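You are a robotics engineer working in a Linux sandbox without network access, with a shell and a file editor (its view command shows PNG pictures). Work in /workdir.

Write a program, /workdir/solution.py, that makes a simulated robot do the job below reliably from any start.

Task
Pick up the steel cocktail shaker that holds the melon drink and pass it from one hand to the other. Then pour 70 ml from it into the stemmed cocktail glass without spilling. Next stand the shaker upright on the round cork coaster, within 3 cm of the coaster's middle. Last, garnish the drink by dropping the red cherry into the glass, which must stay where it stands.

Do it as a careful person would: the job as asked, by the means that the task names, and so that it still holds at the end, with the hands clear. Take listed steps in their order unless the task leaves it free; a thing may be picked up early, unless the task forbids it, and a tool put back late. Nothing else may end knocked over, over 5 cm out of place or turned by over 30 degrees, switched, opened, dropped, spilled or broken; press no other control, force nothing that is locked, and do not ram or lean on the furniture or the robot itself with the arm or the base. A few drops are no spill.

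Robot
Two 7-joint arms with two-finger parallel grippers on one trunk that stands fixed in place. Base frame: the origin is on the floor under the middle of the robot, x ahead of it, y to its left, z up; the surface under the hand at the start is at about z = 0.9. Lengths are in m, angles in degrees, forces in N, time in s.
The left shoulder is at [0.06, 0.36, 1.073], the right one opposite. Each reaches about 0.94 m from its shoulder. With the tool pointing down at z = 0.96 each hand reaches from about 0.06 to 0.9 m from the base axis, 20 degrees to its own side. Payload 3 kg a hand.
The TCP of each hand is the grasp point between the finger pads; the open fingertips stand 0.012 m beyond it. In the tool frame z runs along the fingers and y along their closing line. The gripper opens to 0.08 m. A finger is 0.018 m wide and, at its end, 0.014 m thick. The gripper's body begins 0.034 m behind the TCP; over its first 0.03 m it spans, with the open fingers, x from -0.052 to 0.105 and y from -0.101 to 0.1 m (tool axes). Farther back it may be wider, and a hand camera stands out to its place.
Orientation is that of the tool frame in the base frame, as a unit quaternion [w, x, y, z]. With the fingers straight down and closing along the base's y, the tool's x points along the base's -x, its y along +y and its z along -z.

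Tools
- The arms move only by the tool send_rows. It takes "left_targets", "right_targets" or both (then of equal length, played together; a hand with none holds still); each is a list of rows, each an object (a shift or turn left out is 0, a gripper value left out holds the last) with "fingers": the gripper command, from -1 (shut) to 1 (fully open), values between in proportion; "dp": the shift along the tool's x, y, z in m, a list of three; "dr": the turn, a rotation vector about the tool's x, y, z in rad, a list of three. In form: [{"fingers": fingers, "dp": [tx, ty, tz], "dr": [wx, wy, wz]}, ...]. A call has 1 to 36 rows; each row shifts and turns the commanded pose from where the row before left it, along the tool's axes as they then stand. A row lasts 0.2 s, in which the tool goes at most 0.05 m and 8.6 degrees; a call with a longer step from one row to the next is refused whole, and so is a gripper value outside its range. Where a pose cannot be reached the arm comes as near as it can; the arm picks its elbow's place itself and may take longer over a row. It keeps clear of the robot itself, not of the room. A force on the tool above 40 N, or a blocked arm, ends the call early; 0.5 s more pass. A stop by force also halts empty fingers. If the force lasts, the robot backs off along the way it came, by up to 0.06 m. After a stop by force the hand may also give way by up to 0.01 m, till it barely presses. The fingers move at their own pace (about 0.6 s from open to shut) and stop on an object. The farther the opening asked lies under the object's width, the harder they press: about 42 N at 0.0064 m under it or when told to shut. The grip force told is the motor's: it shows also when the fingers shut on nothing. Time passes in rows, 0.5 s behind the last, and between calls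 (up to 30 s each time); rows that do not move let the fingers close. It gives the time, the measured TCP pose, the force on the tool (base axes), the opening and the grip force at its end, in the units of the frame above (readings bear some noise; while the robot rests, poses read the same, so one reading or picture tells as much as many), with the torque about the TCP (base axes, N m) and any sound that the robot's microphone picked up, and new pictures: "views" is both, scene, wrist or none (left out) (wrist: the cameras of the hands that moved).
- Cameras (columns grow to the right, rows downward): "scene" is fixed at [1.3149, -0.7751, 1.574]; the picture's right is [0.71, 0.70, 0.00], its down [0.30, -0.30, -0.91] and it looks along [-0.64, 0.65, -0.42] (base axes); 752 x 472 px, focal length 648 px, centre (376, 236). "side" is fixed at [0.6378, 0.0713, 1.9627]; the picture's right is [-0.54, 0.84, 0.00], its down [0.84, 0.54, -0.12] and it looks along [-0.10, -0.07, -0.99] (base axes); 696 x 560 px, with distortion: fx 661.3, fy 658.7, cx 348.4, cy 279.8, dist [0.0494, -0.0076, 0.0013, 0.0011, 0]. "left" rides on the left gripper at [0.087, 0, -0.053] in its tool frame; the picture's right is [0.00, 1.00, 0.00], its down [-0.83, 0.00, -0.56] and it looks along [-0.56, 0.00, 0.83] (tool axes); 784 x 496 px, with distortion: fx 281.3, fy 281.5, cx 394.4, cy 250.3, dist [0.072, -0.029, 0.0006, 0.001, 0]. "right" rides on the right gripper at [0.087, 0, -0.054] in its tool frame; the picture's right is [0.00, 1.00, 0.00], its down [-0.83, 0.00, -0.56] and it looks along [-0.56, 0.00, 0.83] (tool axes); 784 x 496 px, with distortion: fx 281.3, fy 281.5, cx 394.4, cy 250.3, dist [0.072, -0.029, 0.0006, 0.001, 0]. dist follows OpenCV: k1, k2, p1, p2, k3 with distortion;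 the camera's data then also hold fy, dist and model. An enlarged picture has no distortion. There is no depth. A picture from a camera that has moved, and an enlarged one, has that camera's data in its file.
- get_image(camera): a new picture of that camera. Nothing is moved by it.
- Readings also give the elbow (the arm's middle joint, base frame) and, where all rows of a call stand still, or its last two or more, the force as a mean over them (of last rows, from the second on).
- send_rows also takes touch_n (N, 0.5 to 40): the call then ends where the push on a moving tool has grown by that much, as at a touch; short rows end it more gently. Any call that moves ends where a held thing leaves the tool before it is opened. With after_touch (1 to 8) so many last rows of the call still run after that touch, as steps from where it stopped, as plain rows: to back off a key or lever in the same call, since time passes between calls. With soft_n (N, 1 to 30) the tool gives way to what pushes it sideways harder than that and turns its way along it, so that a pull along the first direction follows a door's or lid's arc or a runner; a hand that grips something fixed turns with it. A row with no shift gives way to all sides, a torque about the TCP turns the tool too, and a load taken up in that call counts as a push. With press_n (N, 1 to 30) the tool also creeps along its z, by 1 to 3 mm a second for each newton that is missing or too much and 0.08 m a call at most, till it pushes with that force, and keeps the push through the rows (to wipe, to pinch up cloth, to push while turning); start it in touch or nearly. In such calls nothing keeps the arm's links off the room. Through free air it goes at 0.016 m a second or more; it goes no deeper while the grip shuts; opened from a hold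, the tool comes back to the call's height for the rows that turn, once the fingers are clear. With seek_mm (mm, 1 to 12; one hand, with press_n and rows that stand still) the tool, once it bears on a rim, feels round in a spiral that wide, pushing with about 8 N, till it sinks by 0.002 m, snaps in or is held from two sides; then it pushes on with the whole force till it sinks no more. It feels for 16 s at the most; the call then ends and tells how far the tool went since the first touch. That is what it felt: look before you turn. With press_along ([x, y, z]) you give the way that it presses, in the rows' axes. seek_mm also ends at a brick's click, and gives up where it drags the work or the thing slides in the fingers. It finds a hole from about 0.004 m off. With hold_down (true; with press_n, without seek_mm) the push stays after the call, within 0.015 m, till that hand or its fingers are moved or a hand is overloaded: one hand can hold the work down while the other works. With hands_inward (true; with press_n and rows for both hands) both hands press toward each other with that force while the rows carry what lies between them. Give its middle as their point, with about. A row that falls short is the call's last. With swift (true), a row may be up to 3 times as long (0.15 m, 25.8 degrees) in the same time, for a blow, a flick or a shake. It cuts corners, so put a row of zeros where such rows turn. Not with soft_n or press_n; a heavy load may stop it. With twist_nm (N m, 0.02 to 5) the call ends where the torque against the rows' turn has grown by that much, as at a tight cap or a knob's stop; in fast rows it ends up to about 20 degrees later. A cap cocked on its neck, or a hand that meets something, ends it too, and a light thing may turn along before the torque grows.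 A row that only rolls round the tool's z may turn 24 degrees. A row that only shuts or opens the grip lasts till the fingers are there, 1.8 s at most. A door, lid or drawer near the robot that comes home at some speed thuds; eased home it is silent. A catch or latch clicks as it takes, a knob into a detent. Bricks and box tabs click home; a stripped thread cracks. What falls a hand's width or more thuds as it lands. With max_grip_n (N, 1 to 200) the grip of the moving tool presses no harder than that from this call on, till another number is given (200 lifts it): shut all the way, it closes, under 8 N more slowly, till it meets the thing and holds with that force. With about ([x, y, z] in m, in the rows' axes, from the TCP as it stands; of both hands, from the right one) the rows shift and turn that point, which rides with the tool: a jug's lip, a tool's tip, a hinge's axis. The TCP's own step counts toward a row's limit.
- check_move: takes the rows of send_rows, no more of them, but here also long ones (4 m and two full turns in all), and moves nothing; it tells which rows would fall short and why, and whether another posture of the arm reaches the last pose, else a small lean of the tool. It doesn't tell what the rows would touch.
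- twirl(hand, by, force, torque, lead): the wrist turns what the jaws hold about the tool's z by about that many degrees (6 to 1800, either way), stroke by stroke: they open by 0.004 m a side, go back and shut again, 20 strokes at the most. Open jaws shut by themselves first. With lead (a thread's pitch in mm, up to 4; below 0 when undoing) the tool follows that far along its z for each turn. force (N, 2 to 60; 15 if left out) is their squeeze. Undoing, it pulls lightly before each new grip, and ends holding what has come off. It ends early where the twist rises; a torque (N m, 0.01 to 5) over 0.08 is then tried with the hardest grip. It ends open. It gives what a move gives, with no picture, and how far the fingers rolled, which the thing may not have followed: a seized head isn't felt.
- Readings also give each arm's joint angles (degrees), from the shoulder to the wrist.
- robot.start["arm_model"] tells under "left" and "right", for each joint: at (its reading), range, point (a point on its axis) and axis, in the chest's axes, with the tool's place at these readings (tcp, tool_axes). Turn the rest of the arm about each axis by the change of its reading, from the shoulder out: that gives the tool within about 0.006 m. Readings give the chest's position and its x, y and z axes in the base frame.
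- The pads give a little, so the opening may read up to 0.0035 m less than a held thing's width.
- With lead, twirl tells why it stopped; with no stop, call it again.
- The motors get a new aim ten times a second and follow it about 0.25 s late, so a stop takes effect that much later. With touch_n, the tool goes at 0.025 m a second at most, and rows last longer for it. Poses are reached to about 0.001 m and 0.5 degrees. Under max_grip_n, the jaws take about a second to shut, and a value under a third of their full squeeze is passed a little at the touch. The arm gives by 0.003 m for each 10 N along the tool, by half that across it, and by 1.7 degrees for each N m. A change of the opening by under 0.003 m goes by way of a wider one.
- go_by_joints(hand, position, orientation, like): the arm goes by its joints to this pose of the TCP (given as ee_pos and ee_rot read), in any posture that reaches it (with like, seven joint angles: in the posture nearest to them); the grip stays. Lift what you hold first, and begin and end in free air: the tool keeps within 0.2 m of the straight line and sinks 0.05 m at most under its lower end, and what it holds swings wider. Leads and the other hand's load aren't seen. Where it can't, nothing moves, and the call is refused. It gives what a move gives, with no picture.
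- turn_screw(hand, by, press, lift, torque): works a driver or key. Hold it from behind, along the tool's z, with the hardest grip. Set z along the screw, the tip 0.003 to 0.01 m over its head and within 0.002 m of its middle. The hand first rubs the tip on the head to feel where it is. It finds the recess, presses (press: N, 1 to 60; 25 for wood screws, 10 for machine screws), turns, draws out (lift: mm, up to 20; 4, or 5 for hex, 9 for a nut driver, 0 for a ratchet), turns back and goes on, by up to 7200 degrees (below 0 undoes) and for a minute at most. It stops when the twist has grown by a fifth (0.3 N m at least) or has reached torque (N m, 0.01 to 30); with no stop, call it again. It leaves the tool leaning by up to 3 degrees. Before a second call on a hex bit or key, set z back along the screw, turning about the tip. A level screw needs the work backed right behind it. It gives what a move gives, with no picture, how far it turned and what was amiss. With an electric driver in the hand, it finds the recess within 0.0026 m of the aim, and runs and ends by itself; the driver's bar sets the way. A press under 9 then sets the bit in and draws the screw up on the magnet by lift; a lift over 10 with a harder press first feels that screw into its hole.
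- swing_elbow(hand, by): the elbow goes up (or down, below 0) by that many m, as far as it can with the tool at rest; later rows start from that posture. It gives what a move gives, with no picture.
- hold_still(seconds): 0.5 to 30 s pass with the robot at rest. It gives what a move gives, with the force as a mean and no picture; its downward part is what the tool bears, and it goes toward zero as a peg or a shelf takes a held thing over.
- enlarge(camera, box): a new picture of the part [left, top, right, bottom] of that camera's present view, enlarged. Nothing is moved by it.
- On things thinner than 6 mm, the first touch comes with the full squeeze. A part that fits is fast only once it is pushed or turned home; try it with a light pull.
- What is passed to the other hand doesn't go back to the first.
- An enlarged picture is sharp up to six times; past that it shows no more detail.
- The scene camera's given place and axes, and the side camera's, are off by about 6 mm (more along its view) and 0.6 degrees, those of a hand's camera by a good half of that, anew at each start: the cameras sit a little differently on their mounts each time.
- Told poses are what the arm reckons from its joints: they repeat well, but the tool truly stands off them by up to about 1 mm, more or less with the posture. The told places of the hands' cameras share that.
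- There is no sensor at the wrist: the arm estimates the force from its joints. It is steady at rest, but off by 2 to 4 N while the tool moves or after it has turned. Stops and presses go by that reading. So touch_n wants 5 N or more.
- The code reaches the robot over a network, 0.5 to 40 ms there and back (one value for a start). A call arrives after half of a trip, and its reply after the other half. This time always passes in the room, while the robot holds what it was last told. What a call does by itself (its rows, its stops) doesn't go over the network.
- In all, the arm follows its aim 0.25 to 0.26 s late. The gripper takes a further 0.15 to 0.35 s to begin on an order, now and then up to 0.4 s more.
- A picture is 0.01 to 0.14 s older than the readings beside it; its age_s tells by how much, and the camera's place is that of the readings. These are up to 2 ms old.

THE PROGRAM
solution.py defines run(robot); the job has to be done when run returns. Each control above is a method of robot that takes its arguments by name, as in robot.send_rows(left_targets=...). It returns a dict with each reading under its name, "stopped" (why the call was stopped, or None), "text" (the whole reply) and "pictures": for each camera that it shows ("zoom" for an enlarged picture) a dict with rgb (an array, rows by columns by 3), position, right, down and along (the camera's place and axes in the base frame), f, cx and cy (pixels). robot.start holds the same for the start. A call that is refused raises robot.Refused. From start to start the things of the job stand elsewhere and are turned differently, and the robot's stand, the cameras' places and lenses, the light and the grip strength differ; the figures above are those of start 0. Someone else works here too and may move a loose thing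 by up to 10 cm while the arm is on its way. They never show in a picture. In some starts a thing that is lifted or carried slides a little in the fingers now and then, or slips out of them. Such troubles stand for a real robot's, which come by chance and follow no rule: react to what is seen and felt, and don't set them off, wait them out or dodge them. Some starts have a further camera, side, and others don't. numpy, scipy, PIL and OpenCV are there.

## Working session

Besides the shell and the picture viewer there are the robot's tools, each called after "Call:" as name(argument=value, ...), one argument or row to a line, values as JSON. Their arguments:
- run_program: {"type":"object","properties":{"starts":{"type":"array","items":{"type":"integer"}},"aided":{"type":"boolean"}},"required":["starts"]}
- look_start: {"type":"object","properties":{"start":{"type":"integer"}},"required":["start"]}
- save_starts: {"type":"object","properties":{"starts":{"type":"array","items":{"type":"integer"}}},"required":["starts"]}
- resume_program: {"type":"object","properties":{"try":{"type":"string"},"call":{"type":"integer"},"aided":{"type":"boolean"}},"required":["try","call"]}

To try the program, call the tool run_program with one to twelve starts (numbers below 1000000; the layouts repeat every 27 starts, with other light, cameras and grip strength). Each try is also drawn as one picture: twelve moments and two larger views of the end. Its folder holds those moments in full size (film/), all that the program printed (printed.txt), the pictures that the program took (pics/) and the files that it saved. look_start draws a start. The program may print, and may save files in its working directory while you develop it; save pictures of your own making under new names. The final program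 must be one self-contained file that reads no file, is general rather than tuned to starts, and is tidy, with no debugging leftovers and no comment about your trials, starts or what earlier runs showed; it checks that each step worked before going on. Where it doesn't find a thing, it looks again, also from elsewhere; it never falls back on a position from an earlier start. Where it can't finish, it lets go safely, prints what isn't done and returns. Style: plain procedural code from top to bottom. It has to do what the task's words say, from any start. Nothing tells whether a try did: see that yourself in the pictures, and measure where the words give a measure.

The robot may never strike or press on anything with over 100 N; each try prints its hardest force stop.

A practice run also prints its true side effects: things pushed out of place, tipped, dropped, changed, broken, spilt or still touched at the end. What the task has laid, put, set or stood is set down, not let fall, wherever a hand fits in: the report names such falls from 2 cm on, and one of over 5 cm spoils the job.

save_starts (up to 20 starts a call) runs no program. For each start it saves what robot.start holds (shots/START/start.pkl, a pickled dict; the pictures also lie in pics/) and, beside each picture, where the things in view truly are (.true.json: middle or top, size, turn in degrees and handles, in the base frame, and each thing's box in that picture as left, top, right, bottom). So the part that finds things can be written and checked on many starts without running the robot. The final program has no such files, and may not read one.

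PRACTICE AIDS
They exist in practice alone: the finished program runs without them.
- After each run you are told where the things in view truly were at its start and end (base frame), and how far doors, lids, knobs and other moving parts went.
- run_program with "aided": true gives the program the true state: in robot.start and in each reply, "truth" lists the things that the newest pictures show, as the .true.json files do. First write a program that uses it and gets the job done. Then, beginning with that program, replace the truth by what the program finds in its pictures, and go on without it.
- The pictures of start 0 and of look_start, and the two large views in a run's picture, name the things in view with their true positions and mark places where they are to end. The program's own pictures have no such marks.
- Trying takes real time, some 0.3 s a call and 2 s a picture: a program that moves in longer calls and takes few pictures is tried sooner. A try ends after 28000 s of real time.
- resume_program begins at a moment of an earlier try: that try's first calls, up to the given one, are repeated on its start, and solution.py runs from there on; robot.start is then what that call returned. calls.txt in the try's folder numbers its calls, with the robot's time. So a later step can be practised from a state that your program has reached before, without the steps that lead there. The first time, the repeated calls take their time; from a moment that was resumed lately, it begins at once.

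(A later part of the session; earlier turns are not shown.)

```bash
cd /workdir; ls; ls runs runs/017_start24 runs/017_start24/pics; wc -l src/*; cat src/a_base.py src/c_arms.py
```

```text
__pycache__
body.py
build.sh
dev.py
dv.py
exp.py
fake.py
kin.py
lib.py
mk.sh
mos.py
ov.py
pics
runs
shots
solution.py
src
src_bak1
start0
t1.py
t10.py
t11.py
t12.py
t13.py
t14.py
t2.py
t3.py
t4.py
t5.py
t6.py
t7.py
t8.py
t9.py
tab.py
tmp
runs:
003_start12
004_start12
005_start0
006_start0
007_start0
008_start2
009_start2
010_start2
011_start0
011_start12
011_start5
013_start1
013_start4
013_start7
014_start7
015_start7
016_start22
016_start24
016_start3
016_start7
017_start24

runs/017_start24:
calls.txt
film
film.png
pics
printed.txt
solution.py

runs/017_start24/pics:
189_scene.json
189_scene.png
190_side.json
190_side.png
191_right.json
191_right.png
  120 src/a_base.py
  350 src/b_vision.py
  142 src/c_arms.py
  129 src/d_moves.py
  157 src/e_look.py
   38 src/f_meter.py
  488 src/g_steps.py
   81 src/z_dev.py
 1505 total
"""Serve a melon cocktail.

The left hand lifts the shaker by its barrel and passes it to the right hand, which takes it by
the block on its back. The right hand pours in small steps while the left hand's camera meters
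the drink in the glass, then stands the shaker on the coaster. Last, the cherry is dropped in.

A pose is a pair (position, rotation matrix). Lengths are in m and angles in degrees.
"""
from itertools import product
from types import SimpleNamespace

import cv2
import numpy as np
from scipy.spatial.transform import Rotation

AHEAD, LEFT, UP = np.eye(3)
HANDS = ("left", "right")
TABLE = 0.9
WORK_AREA = ((0.40, 1.00), (-0.62, 0.75))

# The shaker's frame: origin under the barrel's middle, z up its axis, x toward the block.
BARREL_R, RIM_R, SHAKER_H = 0.0335, 0.035, 0.158
BLOCKS = ((0.033, 0.066, 0.021, 0.002, 0.097), (0.034, 0.062, 0.018, 0.100, 0.147))
FLAPS = ((50, 0.0535, 0.035), (-50, 0.047, 0.031))
GLASS_R, GLASS_TOP = 0.05, TABLE + 0.14
# The inside of the glass's bowl: its radius at depths under the rim.
BOWL_DEPTHS = np.array([0.0, 10, 17, 22.4, 27.2, 33.8, 40.6, 45, 48, 49]) / 1000
BOWL_RADII = np.array([49.3, 48.9, 47.4, 45.1, 42.0, 36.8, 28.1, 19.5, 10, 0]) / 1000
COASTER_R, COASTER_TOP = 0.05, TABLE + 0.006
CHERRY_R, CHERRY_Z = 0.011, TABLE + 0.010

CAMERA_AT, CAMERA_DIP = np.array([0.087, 0.0, -0.0534]), 34.3
BARREL_GRIP_H, BLOCK_GRIP_H, LIP_AZIMUTH = 0.108, 0.076, -130
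POUR_ML, ML_PER_DEGREE = 70, 11
CARRY_Z = GLASS_TOP + 0.035
CLEAR_Z = 1.33


class Setback(Exception):
    """Something did not go as planned."""


# ---------------------------------------------------------------- geometry

def unit(v):
    return v / np.linalg.norm(v, axis=-1, keepdims=True)


def turn(axis, degrees):
    return Rotation.from_rotvec(np.radians(degrees) * np.asarray(axis, float)).as_matrix()


def heading(degrees):
    return np.array([np.cos(np.radians(degrees)), np.sin(np.radians(degrees)), 0.0])


def bearing(v):
    return np.degrees(np.arctan2(v[1], v[0]))


def at_height(p, z):
    return np.array([p[0], p[1], z])


def apart(a, b):
    """Horizontal distance."""
    return float(np.hypot(a[0] - b[0], a[1] - b[1]))


def chain(a, b):
    return a[0] + a[1] @ b[0], a[1] @ b[1]


def inverse(a):
    return -a[1].T @ a[0], a[1].T


def shifted(pose, up=0.0, back=0.0):
    """The pose raised, and drawn back along its own z."""
    return pose[0] + up * UP - back * pose[1][:, 2], pose[1]


def rotation_vector(R):
    v = np.array([R[2, 1] - R[1, 2], R[0, 2] - R[2, 0], R[1, 0] - R[0, 1]]) / 2
    sine, cosine = np.linalg.norm(v), (np.trace(R) - 1) / 2
    if cosine < -0.9:
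        return Rotation.from_matrix(R).as_rotvec()
    return v if sine < 1e-9 else v / sine * np.arctan2(sine, cosine)


def gap(a, b):
    """Distance and angle between two poses."""
    return np.linalg.norm(a[0] - b[0]), np.degrees(np.linalg.norm(rotation_vector(a[1].T @ b[1])))


def tilt_of(R):
    return np.degrees(np.arccos(np.clip(R[2, 2], -1, 1)))


def tool_axes(azimuth, pitch, camera_on_top=True):
    """The fingers point to the azimuth, pitch degrees below level, and close on a level line."""
    p = np.radians(pitch)
    z = heading(azimuth) * np.cos(p) - UP * np.sin(p)
    x = (heading(azimuth) * np.sin(p) + UP * np.cos(p)) * (1 if camera_on_top else -1)
    return np.c_[x, np.cross(z, x), z]


def between(start, poses, step, degrees):
    """Poses at small steps along the straight lines from start through the given poses."""
    out = []
    for end in poses:
        distance, angle = gap(start, end)
        n = max(1, int(np.ceil(max(distance / step, angle / degrees))))
        spin = rotation_vector(start[1].T @ end[1])
        for k in np.arange(1, n + 1) / n:
            out.append((start[0] + k * (end[0] - start[0]), start[1] @ turn(spin, np.degrees(k))))
        start = end
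    return out


# ---------------------------------------------------------------- a model of the arms

def read_arm(start, hand):
    model = start["arm_model"][hand]
    chest, chest_axes = np.array(start["chest position"]), np.array(start["chest axes"]).T
    axes = unit(np.array(model["axis"]) @ chest_axes.T)
    low, high = np.radians(model["range"]).T
    return {"at": np.radians(model["at"]), "low": low, "high": high, "axes": axes,
            "points": np.array(model["point"]) @ chest_axes.T + chest,
            "skew": np.array([np.cross(np.eye(3), axis) for axis in axes]),
            "tcp": chest_axes @ model["tcp"] + chest,
            "tool": Rotation.from_matrix(chest_axes @ np.array(model["tool_axes"]).T).as_matrix()}


def arm_frames(arm, q):
    """Tool positions and rotations, and the joints' points and axes, for rows of joint angles (rad)."""
    change = (q - arm["at"])[..., None, None]
    turns = np.eye(3) + np.sin(change) * arm["skew"] + (1 - np.cos(change)) * (arm["skew"] @ arm["skew"])
    R, t = np.tile(np.eye(3), (len(q), 1, 1)), np.zeros((len(q), 3))
    points, axes = np.empty((2, len(q), 7, 3))
    for i in range(7):
        points[:, i], axes[:, i] = R @ arm["points"][i] + t, R @ arm["axes"][i]
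        R = R @ turns[:, i]
        t = points[:, i] - R @ arm["points"][i]
    return R @ arm["tcp"] + t, R @ arm["tool"], points, axes


def solve_joints(arm, q, positions, rotations, rounds, ease):
    """Joint angles near q for the tool poses, eased away from the limits, and by how much they miss."""
    for k in range(rounds + 1):
        tcp, R, points, axes = arm_frames(arm, q)
        twist = np.cross(R, rotations, axis=1).sum(axis=2) / 2
        miss = np.hstack([positions - tcp, 0.3 * twist])
        if k == rounds:
            return q, np.linalg.norm(miss, axis=1) + ((R * rotations).sum(axis=(1, 2)) < 0)
        J = np.concatenate([np.cross(axes, tcp[:, None] - points), 0.3 * axes], axis=2).transpose(0, 2, 1)
        drift = -ease * (k < rounds - 2) * (2 * (q - arm["low"]) / (arm["high"] - arm["low"]) - 1)[..., None] ** 5
        Jt = J.transpose(0, 2, 1)
        step = (drift + Jt @ np.linalg.solve(J @ Jt + 1e-4 * np.eye(6), miss[..., None] - J @ drift))[..., 0]
        step /= np.maximum(1, abs(step).max(axis=1, keepdims=True) / 0.35)
        q = np.clip(q + step, arm["low"], arm["high"])


def joint_margin(arm, q):
    return np.degrees(np.minimum(q - arm["low"], arm["high"] - q).min(axis=-1))


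def postures_at(arm, pose, count=6):
    """Some clearly different postures that reach a pose with the elbow up."""
    seeds = np.random.default_rng(0).uniform([-60, -50, -60, 50, -150, 20, -150], [60, 60, 60, 160, 150, 140, 100], (80, 7))
    q, miss = solve_joints(arm, np.radians(seeds), pose[0][None], pose[1][None], 40, 0.1)
    fitting = q[(miss < 0.001) & (joint_margin(arm, q) > 8) & (abs(q[:, [0, 2]]).max(axis=1) < np.radians(75))]
    chosen = []
    for posture in sorted(fitting, key=lambda f: abs(f[2])):
        if all(abs(posture - other).max() > np.radians(18) for other in chosen):
            chosen.append(posture)
    return chosen[:count]


# ---------------------------------------------------------------- keeping clear

# Balls are rows (x, y, z, radius). Obstacles are upright drums with rounded edges:
# rows (x, y, radius, bottom, top, rounding).
HAND_BALLS = np.array([[0, y, -0.066, 0.034] for y in (-0.07, -0.035, 0, 0.035, 0.07)]
                      + [[-0.028, 0, -0.066, 0.026], [0.045, 0, -0.07, 0.028], [0.082, 0, -0.066, 0.03],
                         [0, 0, -0.13, 0.047], [0, 0, -0.18, 0.05], [0, 0, -0.22, 0.052]])
SHAKER_BALLS = np.array([[0, 0, z, 0.038] for z in (0.03, 0.065, 0.1, 0.135)]
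                        + [[0.047, 0, z, 0.026] for z in (0.02, 0.055, 0.09, 0.125)]
                        + [[*(reach * heading(azimuth))[:2], 0.208, 0.045] for azimuth, reach, _ in FLAPS])
DRUMS = {"glass": [(0, 0, GLASS_R + 0.002, 0.085, 0.14), (0, 0, 0.034, 0, 0.085)],
         "cherry": [(0, 0, CHERRY_R, 0, 0.021)],
         "coaster": [],
         "shaker": [(0, 0, 0.036, 0, 0.165), (0.048, 0, 0.026, 0, 0.155)]
         + [(*(reach * heading(azimuth))[:2], radius, 0.16, 0.265) for azimuth, reach, radius in FLAPS]}


def placed(pose, balls):
    return np.c_[balls[:, :3] @ pose[1].T + pose[0], balls[:, 3]]


def finger_balls(width):
    return np.array([[0, side * (width / 2 + out), z, radius] for side in (-1, 1)
                     for out, z, radius in ((0.006, 0.002, 0.011), (0.011, -0.02, 0.015))])


def arm_balls(arm, q, tool_balls):
    """For each posture, the given balls of its tool frame and then balls that cover the links."""
    tcp, R, points, axes = arm_frames(arm, q)
    shoulder, elbow, wrist, side = points[:, 1], points[:, 3], points[:, 4], axes[:, 5]
    forearm = axes[:, 4] * np.sign((axes[:, 4] * (wrist - elbow)).sum(axis=1, keepdims=True))
    links = [(shoulder, 0.11), ((shoulder + points[:, 2]) / 2, 0.08), (points[:, 2], 0.08), (elbow, 0.1),
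             (wrist - 0.3 * forearm, 0.07), (wrist - 0.21 * forearm, 0.062), (wrist, 0.06),
             (wrist + 0.045 * side, 0.058), (wrist + 0.085 * side, 0.048), (wrist - 0.02 * side, 0.06),
             (wrist - 0.07 * forearm + 0.085 * side, 0.04), (wrist - 0.14 * forearm + 0.06 * side, 0.045)]
    riding = np.concatenate([tool_balls[..., :3] @ R.transpose(0, 2, 1) + tcp[:, None], tool_balls[..., 3:]], axis=2)
    return np.concatenate([riding] + [np.c_[middle, np.full(len(q), radius)][:, None] for middle, radius in links], axis=1)


def as_obstacles(balls):
    x, y, z, radius = balls.T
    return np.c_[x, y, 0 * x, z, z, radius]


def clearance(balls, obstacles):
    """The least distance from each set of balls to its obstacles."""
    x, y, z, radius = np.moveaxis(balls.astype(np.float32), -1, 0)[..., None]
    ox, oy, wide, bottom, top, rounding = np.moveaxis(obstacles.astype(np.float32), -1, 0)[..., None, :]
    beside = np.maximum(np.sqrt((x - ox) ** 2 + (y - oy) ** 2) - wide, 0)
    beyond = np.maximum(np.maximum(bottom - z, z - top), 0)
    return (np.sqrt(beside ** 2 + beyond ** 2) - rounding - radius).min(axis=(-1, -2), initial=1)


def rehearse(arm, postures, paths):
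    """Grade paths on the model, each from its own posture: 0 if it cannot be done, 1 with room to spare.

    A path is a list of straight legs (end pose, balls that ride on the tool, obstacles).
    """
    q = np.array(postures)
    grade = np.ones(len(q))
    positions, rotations = arm_frames(arm, q)[:2]
    for legs in zip(*paths):
        poses, riding, obstacles = zip(*legs)
        ends, end_rotations = (np.array(part) for part in zip(*poses))
        riding, obstacles = np.array(riding), np.array(obstacles)
        spins = Rotation.from_matrix(rotations.transpose(0, 2, 1) @ end_rotations).as_rotvec()
        steps = 1 + int(max(np.linalg.norm(ends - positions, axis=1).max() / 0.04, np.linalg.norm(spins, axis=1).max() / 0.2))
        for k in np.arange(1, steps + 1) / steps:
            live = np.flatnonzero(grade > 0)
            if not len(live):
                return np.zeros(len(q))
            before = q[live]
            q[live], miss = solve_joints(arm, before, (positions + k * (ends - positions))[live],
                                         rotations[live] @ Rotation.from_rotvec(k * spins[live]).as_matrix(), 3, 0)
            balls = arm_balls(arm, q[live], riding[live])
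            links_height = (balls[..., 2] - balls[..., 3])[:, riding.shape[1]:].min(axis=1) - TABLE
            grade[live] = np.min([grade[live], miss < 0.002, (joint_margin(arm, q[live]) - 2) / 13,
                                  (40 - np.degrees(abs(q[live] - before).max(axis=1))) / 15,
                                  (links_height - 0.015) / 0.045, clearance(balls, obstacles[live]) / 0.03], axis=0)
        positions, rotations = ends, end_rotations
    return np.maximum(grade, 0)
```

```bash
cd /workdir; cat src/b_vision.py src/d_moves.py
```

```text
# ---------------------------------------------------------------- pictures

def project(pic, points):
    """Pixels of points in the base frame; those far out of view land outside the picture."""
    axes = np.array([pic["right"], pic["down"], pic["along"]])
    c = (points - pic["position"]) @ axes.T
    depth = np.maximum(c[..., 2], 1e-3)
    x, y = c[..., 0] / depth, c[..., 1] / depth
    if "dist" in pic:
        k1, k2, p1, p2, k3 = pic["dist"]
        r2 = np.minimum(x * x + y * y, 2.8)
        radial = 1 + r2 * (k1 + r2 * (k2 + r2 * k3))
        x, y = x * radial + p2 * r2 + 2 * x * (p1 * y + p2 * x) * (r2 < 2.8), \
            y * radial + p1 * r2 + 2 * y * (p1 * y + p2 * x) * (r2 < 2.8)
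    return np.stack([pic["f"] * x + pic["cx"], pic.get("fy", pic["f"]) * y + pic["cy"]], axis=-1)


def sight_line(pic, pixel):
    xy = (np.asarray(pixel, float) - [pic["cx"], pic["cy"]]) / [pic["f"], pic.get("fy", pic["f"])]
    if "dist" in pic:
        xy = cv2.undistortPoints(xy.reshape(1, 1, 2), np.eye(3), np.asarray(pic["dist"], float)).ravel()
    return unit(xy[0] * pic["right"] + xy[1] * pic["down"] + pic["along"])


def on_level(pic, pixel, z):
    line = sight_line(pic, pixel)
    return pic["position"] + line * (z - pic["position"][2]) / min(line[2], -1e-6)


def in_picture(pic, pixels, border=2):
    size = np.array(pic["rgb"].shape[1::-1])
    return np.all((pixels > border) & (pixels < size - 1 - border), axis=-1)


def sample(image, pixels):
    """Image values at an array of pixels (rows x columns x 2); zero outside."""
    maps = np.clip(pixels, -10, 5000).astype(np.float32)
    return np.concatenate([cv2.remap(image, maps[k:k + 30000], None, cv2.INTER_LINEAR)
                           for k in range(0, len(maps), 30000)])


def shrunk(pic, factor):
    small = {key: pic[key] for key in ("position", "right", "down", "along", "dist", "camera") if key in pic}
    return dict(small, rgb=cv2.resize(pic["rgb"], None, fx=1 / factor, fy=1 / factor, interpolation=cv2.INTER_AREA),
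                f=pic["f"] / factor, fy=pic.get("fy", pic["f"]) / factor,
                cx=(pic["cx"] + 0.5) / factor - 0.5, cy=(pic["cy"] + 0.5) / factor - 0.5)


def log_grey(pic):
    if "grey" not in pic:
        pic["grey"] = cv2.GaussianBlur(np.log(pic["rgb"].mean(axis=2, dtype=np.float32) + 30), (0, 0), 0.9)
    return pic["grey"]


def colours(pic):
    """The picture's colours relative to the white of the bar top."""
    if "colours" not in pic:
        rgb = cv2.GaussianBlur(pic["rgb"].astype(np.float32), (0, 0), 0.8)
        flat = rgb[::3, ::3].reshape(-1, 3)
        darkest = flat.min(axis=1)
        low, high = np.percentile(darkest, [75, 95])
        pic["colours"] = rgb / np.maximum(np.median(flat[(darkest >= low) & (darkest <= high)], axis=0), 1)
    return pic["colours"]


def edge_field(pic, blur):
    """The direction of nearby edges as (cos, sin) of the doubled angle, weak where there are none."""
    if ("edges", blur) not in pic:
        gy, gx = np.gradient(log_grey(pic))
        xx, yy, xy = (cv2.GaussianBlur(a, (0, 0), blur) for a in (gx * gx, gy * gy, gx * gy))
        pic["edges", blur] = np.dstack([yy - xx, -2 * xy]) / (xx + yy + 0.015 ** 2)[..., None]
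    return pic["edges", blur]


def pad_offset(pic, tool):
    """How far a hand's camera sits from its told place (tool axes), judged by the open finger pads."""
    grey = colours(pic).mean(axis=2)
    lhs, rhs = np.zeros((3, 3)), np.zeros(3)
    for side in (-1, 1):
        pad = np.array([0.004, side * 0.0433, 0.0])
        u, v = project(pic, tool[0] + tool[1] @ pad).astype(int)
        dark = np.zeros(grey.shape, np.uint8)
        window = np.s_[v - 65:v + 65, u - 60:u + 60]
        dark[window] = grey[window] < 0.24
        dark = cv2.morphologyEx(dark, cv2.MORPH_OPEN, np.ones((13, 13), np.uint8))
        _, _, stats, middles = cv2.connectedComponentsWithStats(dark)
        fitting = [m for s, m in zip(stats[1:], middles[1:]) if 1800 < s[4] < 4600]
        if len(fitting) != 1:
            return None
        line = tool[1].T @ sight_line(pic, fitting[0])
        across = np.eye(3) - np.outer(line, line)
        lhs, rhs = lhs + across, rhs + across @ pad
    offset = np.linalg.solve(lhs, rhs) - CAMERA_AT
    return offset if np.linalg.norm(offset) < 0.016 else None


# ---------------------------------------------------------------- outlines and their fit to pictures

def circle(middle, radius, n=48, u=(1, 0, 0), v=(0, 1, 0)):
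    """An outline is an array of rows (point, tangent)."""
    a = np.linspace(0, 2 * np.pi, n, endpoint=False)[:, None]
    return np.hstack([np.asarray(middle) + radius * (np.cos(a) * u + np.sin(a) * v), np.cos(a) * v - np.sin(a) * u])


def segment(a, b):
    a, b = np.asarray(a, float), np.asarray(b, float)
    n = int(np.linalg.norm(b - a) / 0.005)
    return np.hstack([a + (np.arange(n)[:, None] + 0.5) / n * (b - a), np.tile(unit(b - a), (n, 1))])


def flap_axes(azimuth, reach):
    """Middle, hinge direction and upward direction of the open lid or strainer."""
    out = heading(azimuth)
    rise = UP * np.cos(np.radians(13)) + out * np.sin(np.radians(13))
    return reach * out + 0.2 * UP, np.cross(UP, out), rise


def inside_shaker(p):
    inside = (np.hypot(p[..., 0], p[..., 1]) < BARREL_R - 0.001) & (abs(p[..., 2] - 0.079) < 0.077)
    for x0, x1, half, z0, z1 in BLOCKS:
        inside |= np.all((p > [x0, 0.001 - half, z0]) & (p < [x1 - 0.001, half - 0.001, z1 - 0.001]), axis=-1)
    for azimuth, reach, radius in FLAPS:
        middle, along, rise = flap_axes(azimuth, reach)
        d = p - middle
        inside |= (np.hypot(d @ along, d @ rise) < radius - 0.002) & (abs(d @ np.cross(along, rise)) < 0.003)
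    return inside


def shaker_outline(eye):
    """The shaker's edges that can be seen from a point, all in the shaker's frame."""
    parts = [circle([0, 0, SHAKER_H - 0.001], RIM_R), circle([0, 0, SHAKER_H], 0.0325), circle([0, 0, 0.001], 0.0345)]
    spread = np.degrees(np.arccos(min(1.0, BARREL_R / np.hypot(eye[0], eye[1]))))
    for side in (-1, 1):
        flank = BARREL_R * heading(bearing(eye) + side * spread)
        parts.append(segment(flank + 0.01 * UP, flank + 0.15 * UP))
    for x0, x1, half, z0, z1 in BLOCKS:
        parts += [segment([x1, y, z0], [x1, y, z1]) for y in (-half, half)]
        for z in (z0, z1):
            parts += [segment([x1, -half, z], [x1, half, z])] + [segment([x0, y, z], [x1, y, z]) for y in (-half, half)]
    for azimuth, reach, radius in FLAPS:
        middle, along, rise = flap_axes(azimuth, reach)
        parts.append(circle(middle, radius, 36, along, rise))
    outline = np.vstack(parts)
    points = outline[:, None, :3]
    toward_eye = points + unit(eye - points) * np.arange(0.005, 0.2, 0.004)[:, None]
    return outline[~inside_shaker(toward_eye).any(axis=1)]


def glass_outline(eye):
    """The glass's rim, about the rim's middle."""
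    return circle([0, 0, 0], GLASS_R, 120)


def draw_outline(pic, outline, positions, rotations):
    """Pixels and unit tangents of an outline at many poses."""
    points = outline[:, :3] @ rotations.transpose(0, 2, 1) + positions[:, None]
    pixels = project(pic, points)
    ahead = project(pic, points + 1e-4 * outline[:, 3:] @ rotations.transpose(0, 2, 1)) - pixels
    return pixels, ahead / (np.linalg.norm(ahead, axis=-1, keepdims=True) + 1e-9)


def edge_support(pic, pixels, tangents, blur):
    """For each drawn outline, how well the picture's edges run along it (0 for clutter, 1 at best)."""
    field = sample(edge_field(pic, blur), pixels)
    tx, ty = tangents[..., 0], tangents[..., 1]
    return (field[..., 0] * (tx * tx - ty * ty) + field[..., 1] * 2 * tx * ty).mean(axis=-1)


def varied(pose, modes, amounts):
    """Poses near a pose. A mode is a shift and a rotation vector in the thing's own frame."""
    twists = amounts @ modes
    return pose[0] + twists[:, :3] @ pose[1].T, pose[1] @ Rotation.from_rotvec(twists[:, 3:]).as_matrix()


def shift_mode(direction, length):
    return np.r_[length * np.asarray(direction, float), 0, 0, 0]


def turn_mode(axis, degrees, pivot=(0, 0, 0)):
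    spin = np.radians(degrees) * np.asarray(axis, float)
    return np.r_[np.cross(pivot, spin), spin]


def outlines_at(pics, outline_from, pose, modes, amounts):
    positions, rotations = varied(pose, modes, amounts[None])
    return [outline_from(rotations[0].T @ (pic["position"] - positions[0])) for pic in pics]


def rough_fit(pics, outline_from, pose, modes, seed):
    """The amounts of the modes that lay the outline near edges, by a shrinking random search."""
    rng = np.random.default_rng(seed)
    best, spread = np.zeros(len(modes)), np.eye(len(modes))
    for blur, count in ((6, 3000), (4, 1000), (4, 600), (2.5, 500), (2.5, 400), (1.5, 400)):
        trials = np.vstack([best, rng.multivariate_normal(best, spread, count)])
        score = -0.002 * (trials ** 2).sum(axis=1)
        for pic, outline in zip(pics, outlines_at(pics, outline_from, pose, modes, best)):
            score += edge_support(pic, *draw_outline(pic, outline[::2], *varied(pose, modes, trials)), blur) / len(pics)
        elite = trials[np.argsort(-score)[:count // 40]]
        best, spread = elite[0], np.cov(elite.T) + 0.03 * spread
    return best


def edge_strength(grey, pixels, normals):
    return abs(sample(grey, pixels + normals) - sample(grey, pixels - normals))


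def line_strength(grey, pixels, normals):
    beside = (sample(grey, pixels + 2.5 * normals) + sample(grey, pixels - 2.5 * normals)) / 2
    return np.maximum(beside - sample(grey, pixels), 0)


def fine_fit(pics, outline_from, pose, modes, best, strength):
    """Settle the outline on the nearest edges or dark lines by least squares. Returns the pose and its support."""
    n = len(modes)
    for reach in (6, 5, 4, 3, 3, 3):
        offsets = np.arange(-reach, reach + 0.01, 0.25)
        nudged = varied(pose, modes, best + np.vstack([np.zeros(n), 1e-3 * np.eye(n)]))
        rows, misses, strengths = [], [], []
        for pic, outline in zip(pics, outlines_at(pics, outline_from, pose, modes, best)):
            pixels, tangents = draw_outline(pic, outline, *nudged)
            seen = in_picture(pic, pixels[0], reach + 2)
            if seen.mean() < 0.15:
                return pose, 0.0
            pixels, normals = pixels[:, seen], tangents[0, seen] @ [[0, 1], [-1, 0]]
            line = pixels[0][:, None] + offsets[:, None] * normals[:, None]
            slope = strength(log_grey(pic), line, normals[:, None])
            peak = np.argmax(slope * np.exp(-0.5 * (offsets / reach) ** 2), axis=1)
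            strengths.append(slope[np.arange(len(peak)), peak] * (abs(offsets[peak]) < reach))
            misses.append(offsets[peak])
            rows.append(((pixels[1:] - pixels[0]) * normals).sum(axis=2).T / 1e-3)
        rows, misses, strengths = np.vstack(rows), np.concatenate(misses), np.concatenate(strengths)
        step = np.zeros(n)
        for _ in range(4):
            weights = 0.1 * strengths / (strengths + 0.05) / (1 + ((misses - rows @ step) / (reach / 2)) ** 2)
            step = np.linalg.solve(rows.T @ (weights[:, None] * rows) + np.eye(n), rows.T @ (weights * misses) - best)
        best = best + step
    positions, rotations = varied(pose, modes, best[None])
    support = []
    for pic, outline in zip(pics, outlines_at(pics, outline_from, pose, modes, best)):
        pixels, tangents = draw_outline(pic, outline, positions, rotations)
        seen = in_picture(pic, pixels[0])
        support.append(edge_support(pic, pixels[:, seen], tangents[:, seen], 1.5)[0] if seen.any() else 0.0)
    return (positions[0], rotations[0]), float(np.mean(support))


def fit_outline(pics, outline_from, pose, modes, searches=1, strength=edge_strength, trust=0.0):
    """Fit a thing's pose to the pictures. Returns it and its support: the share of the outline that lies on edges.

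    The modes tell how far it is likely to be from the given pose; a fit found farther off must be better by trust.
    """
    modes = np.array(modes)
    starts = [np.zeros(len(modes))] + [rough_fit(pics, outline_from, pose, modes, seed) for seed in range(searches)]
    fits = [fine_fit(pics, outline_from, pose, modes, start, strength) for start in starts]
    return fits[int(np.argmax([support + trust * (k == 0) for k, (_, support) in enumerate(fits)]))]


# ---------------------------------------------------------------- searching the bar top

def table_grid(z, step=0.005):
    xs, ys = (np.arange(low, high, step) for low, high in WORK_AREA)
    return np.stack(np.meshgrid(xs, ys, [z], indexing="ij"), axis=-1)[:, :, 0]


def best_places(grid, score, count):
    """The highest peaks of a score over the grid."""
    peaks = np.argwhere(score >= cv2.dilate(score, np.ones((13, 13), np.uint8)))
    peaks = sorted(peaks, key=lambda k: -score[tuple(k)])[:count]
    return [(grid[tuple(k)], float(score[tuple(k)])) for k in peaks]


def search_round_thing(pics, rings, flanks=None):
    """Likely places of an upright thing made of rings (radius, height) and perhaps a round wall."""
    grid = table_grid(TABLE)
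    places = grid.reshape(-1, 3)
    outline = np.vstack([circle([0, 0, z], radius, n) for radius, z, n in rings])
    total = np.zeros(grid.shape[:2], np.float32)
    for pic in pics:
        points = places[:, None] + outline[:, :3]
        tangents = np.broadcast_to(outline[:, 3:], points.shape)
        if flanks:
            across = unit(np.cross(UP, places - pic["position"]))
            wall = np.stack([places + side * flanks[0] * across + z * UP
                             for side in (-1, 1) for z in np.linspace(0.02, flanks[1], 10)], axis=1)
            points = np.concatenate([points, wall], axis=1)
            tangents = np.concatenate([tangents, np.broadcast_to(UP, wall.shape)], axis=1)
        pixels = project(pic, points)
        ahead = project(pic, points + 1e-4 * tangents) - pixels
        ahead /= np.linalg.norm(ahead, axis=-1, keepdims=True) + 1e-9
        score = np.maximum(edge_support(pic, pixels, ahead, 1.5), 0).reshape(total.shape).astype(np.float32)
        slack = 3 if pic["camera"] in HANDS else 7
        total += cv2.dilate(score, np.ones((slack, slack), np.uint8)) ** 2 + 0.3 * score ** 2 * (slack == 3)
    return best_places(grid, total, 3)


def search_shaker(pics):
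    return search_round_thing(pics, [(RIM_R, SHAKER_H, 24)], (BARREL_R, 0.15))


def search_glass(pics):
    return search_round_thing(pics, [(GLASS_R, GLASS_TOP - TABLE, 36), (0.032, 0.002, 10)])


def find_coaster(pic, hole=0.0, least=0.45):
    """The middle of the cork disc and the share of it that is seen outside a covered hole; or None."""
    grid = table_grid(COASTER_TOP - 0.001, 0.002)
    red, green, blue = np.moveaxis(cv2.GaussianBlur(colours(pic), (0, 0), 1.0), -1, 0)
    cork = (red > 0.3) & (blue < 0.72 * red) & (green < 0.9 * red) & (green > 0.5 * red) & (blue < green)
    cork = sample(cork.astype(np.float32), project(pic, grid))
    radius = np.hypot(*np.mgrid[-32:33, -32:33]) * 0.002
    disc = np.clip((COASTER_R - radius) / 0.002 + 0.5, 0, 1)
    kernel = (disc * (radius >= hole) - 1.5 * (1 - disc) * (radius < 0.064)) / (disc * (radius >= hole)).sum()
    score = cv2.filter2D(cork, -1, kernel.astype(np.float32), borderType=cv2.BORDER_CONSTANT)
    share = float(score.max())
    if share < least:
        return None
    return at_height(grid[score > share - 0.02].mean(axis=0), COASTER_TOP), share


def red_patches(pic):
    """Middle and area of each patch of deep red."""
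    c = colours(pic)
    red = (c[..., 0] > 0.12) & (np.maximum(c[..., 1], c[..., 2]) < 0.55 * c[..., 0]) & (c[..., 1] < c[..., 2] + 0.15 * c[..., 0])
    red = cv2.morphologyEx(red.astype(np.uint8), cv2.MORPH_CLOSE, np.ones((3, 3), np.uint8))
    hulls = [cv2.convexHull(contour) for contour in cv2.findContours(red, cv2.RETR_EXTERNAL, cv2.CHAIN_APPROX_NONE)[0]]
    moments = [cv2.moments(hull) for hull in hulls]
    return [(np.array([m["m10"], m["m01"]]) / m["m00"], m["m00"]) for m in moments if m["m00"] > 12]


def ball_area(pic, point):
    """The area in pixels that a cherry at this point would cover."""
    line = unit(point - pic["position"])
    u = unit(np.cross(line, pic["right"]))
    return cv2.contourArea(project(pic, circle(point, CHERRY_R, 16, u, np.cross(line, u))[:, :3]).astype(np.float32))


def find_cherry(pic):
    """A red ball of the right size with bare bar top around it, and how well it fits; or None."""
    found = []
    for middle, area in red_patches(pic):
        point = on_level(pic, middle, CHERRY_Z)
        if not all(low < value < high for value, (low, high) in zip(point, WORK_AREA)):
            continue
        size = area / ball_area(pic, point)
        around = sample(colours(pic), project(pic, circle(at_height(point, TABLE), 0.028, 24)[None, :, :3]))[0]
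        bare = np.mean(around.min(axis=1) > 0.55)
        if 0.4 < size < 1.5 and bare > 0.45:
            found.append((point, bare * min(size, 0.8) / 0.8))
    return max(found, key=lambda f: f[1]) if found else None


# ---------------------------------------------------------------- moving

def tool_pose(w, hand):
    return np.array(w.now[hand + "_ee_pos"]), Rotation.from_quat(np.roll(w.now[hand + "_ee_rot"], -1)).as_matrix()


def posture(w, hand):
    return np.radians(w.now[hand + "_joint angles"])


def width(w, hand):
    return w.now[hand + "_grip_width"]


def other(hand):
    return HANDS[hand == "left"]


def set_fingers(w, hand, opening, **options):
    w.now = w.robot.send_rows(**{hand + "_targets": [{"fingers": opening / 0.04 - 1}]}, **options)


def send_path(w, hand, poses, step=0.035, degrees=7, start=None, **options):
    """Move along straight lines through the poses. Returns why the arm stopped early, or None."""
    here, rows = start or tool_pose(w, hand), []
    for pose in between(here, poses, step, degrees):
        rows.append({"dp": (here[1].T @ (pose[0] - here[0])).tolist(), "dr": rotation_vector(here[1].T @ pose[1]).tolist()})
        here = pose
    for k in range(0, len(rows), 36):
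        w.now = w.robot.send_rows(**{hand + "_targets": rows[k:k + 36]}, **options)
        if w.now["stopped"]:
            return w.now["stopped"]
    return None


def move(w, hand, poses, **options):
    stopped = send_path(w, hand, poses, **options)
    distance, angle = gap(tool_pose(w, hand), poses[-1])
    if stopped or distance > 0.01 or angle > 5:
        raise Setback(f"the {hand} hand did not get there ({stopped or 'it fell short'})")


def riding_balls(opening=0.08, hold=None):
    """Balls for the hand and, given its pose in the tool frame, the shaker."""
    return np.vstack([HAND_BALLS, finger_balls(opening)] + ([placed(hold, SHAKER_BALLS)] if hold else []))


def present_balls(w, hand):
    return riding_balls(width(w, hand), w.hold if w.holder == hand else None)


def obstacles_for(w, hand, but=()):
    """The other arm with its load and the things on the bar top, but for those named."""
    rows, beside = [], other(hand)
    if "arm" not in but:
        riding = riding_balls(width(w, beside)) if "shaker" in but else present_balls(w, beside)
        rows += list(as_obstacles(arm_balls(w.arms[beside], posture(w, beside)[None], riding[None])[0]))
    for name, pose in w.things.items():
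        if name not in but:
            rows += [[*(pose[0] + pose[1] @ [x, y, 0])[:2], radius, TABLE + bottom, TABLE + top, 0]
                     for x, y, radius, bottom, top in DRUMS[name]]
    return np.reshape(rows, (-1, 6))


def best_of(grades, costs):
    """The index of the best path that can be done, or None."""
    worth = np.where(grades > 0, np.sqrt(grades) - costs, -np.inf)
    return int(np.argmax(worth)) if grades.max() > 0 else None


def choose(w, hand, paths, costs, purpose):
    """The index of the best of the paths from where the arm stands."""
    best = best_of(rehearse(w.arms[hand], [posture(w, hand)] * len(paths), paths), np.array(costs))
    if best is None:
        raise Setback(f"the {hand} hand has no clear way to {purpose}")
    return best


def raised(pose):
    return at_height(pose[0], max(pose[0][2], CLEAR_Z)), pose[1]


def plan_approach(w, hand, paths, costs):
    """The best way onto one of the paths: straight, over the top, or over the top in another posture.

    Returns its worth, the path's index, the poses on the way and the other posture; or None.
    """
    arm, here, q = w.arms[hand], tool_pose(w, hand), posture(w, hand)
    free = present_balls(w, hand), obstacles_for(w, hand)
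    over = raised(here)

    def graded(ways):
        grades = rehearse(arm, [q if new is None else new for _, _, new, _ in ways],
                          [[(pose, *free) for pose in lead] + paths[k] for k, lead, new, _ in ways])
        extra = np.array([costs[k] + cost for k, _, _, cost in ways])
        best = best_of(grades, extra)
        return [] if best is None else [(np.sqrt(grades[best]) - extra[best], *ways[best][:3])]

    ways = [(k, [here, here], None, 0.0) for k in range(len(paths))]
    ways += [(k, [over, raised(path[0][0])], None, 0.05) for k, path in enumerate(paths)]
    plans = graded(ways)
    if (not plans or plans[0][0] < 0.65 - min(costs)) and w.holder is None and rehearse(arm, [q], [[(over, *free)]])[0] > 0:
        known, ways = {}, []
        for k, path in enumerate(paths):
            top = raised(path[0][0])
            key = top[0].tobytes() + top[1].tobytes()
            if key not in known:
                known[key] = postures_at(arm, top)
            ways += [(k, [top], new, 0.15) for new in known[key]]
        plans += graded(ways) if ways else []
    return max(plans, key=lambda plan: plan[0], default=None)


def approach(w, hand, paths, costs, purpose):
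    """Bring the hand to the first pose of the best of the paths and return that path's index."""
    for _ in range(3):
        plan = plan_approach(w, hand, paths, costs)
        if plan is None:
            break
        _, k, lead, new_posture = plan
        if new_posture is None:
            move(w, hand, lead + [paths[k][0][0]])
            return k
        move(w, hand, [raised(tool_pose(w, hand))])
        w.now = w.robot.go_by_joints(hand=hand, position=lead[0][0].tolist(), like=np.degrees(new_posture).tolist(),
                                     orientation=np.roll(Rotation.from_matrix(lead[0][1]).as_quat(), 1).tolist())
    raise Setback(f"the {hand} hand has no clear way to {purpose}")
```

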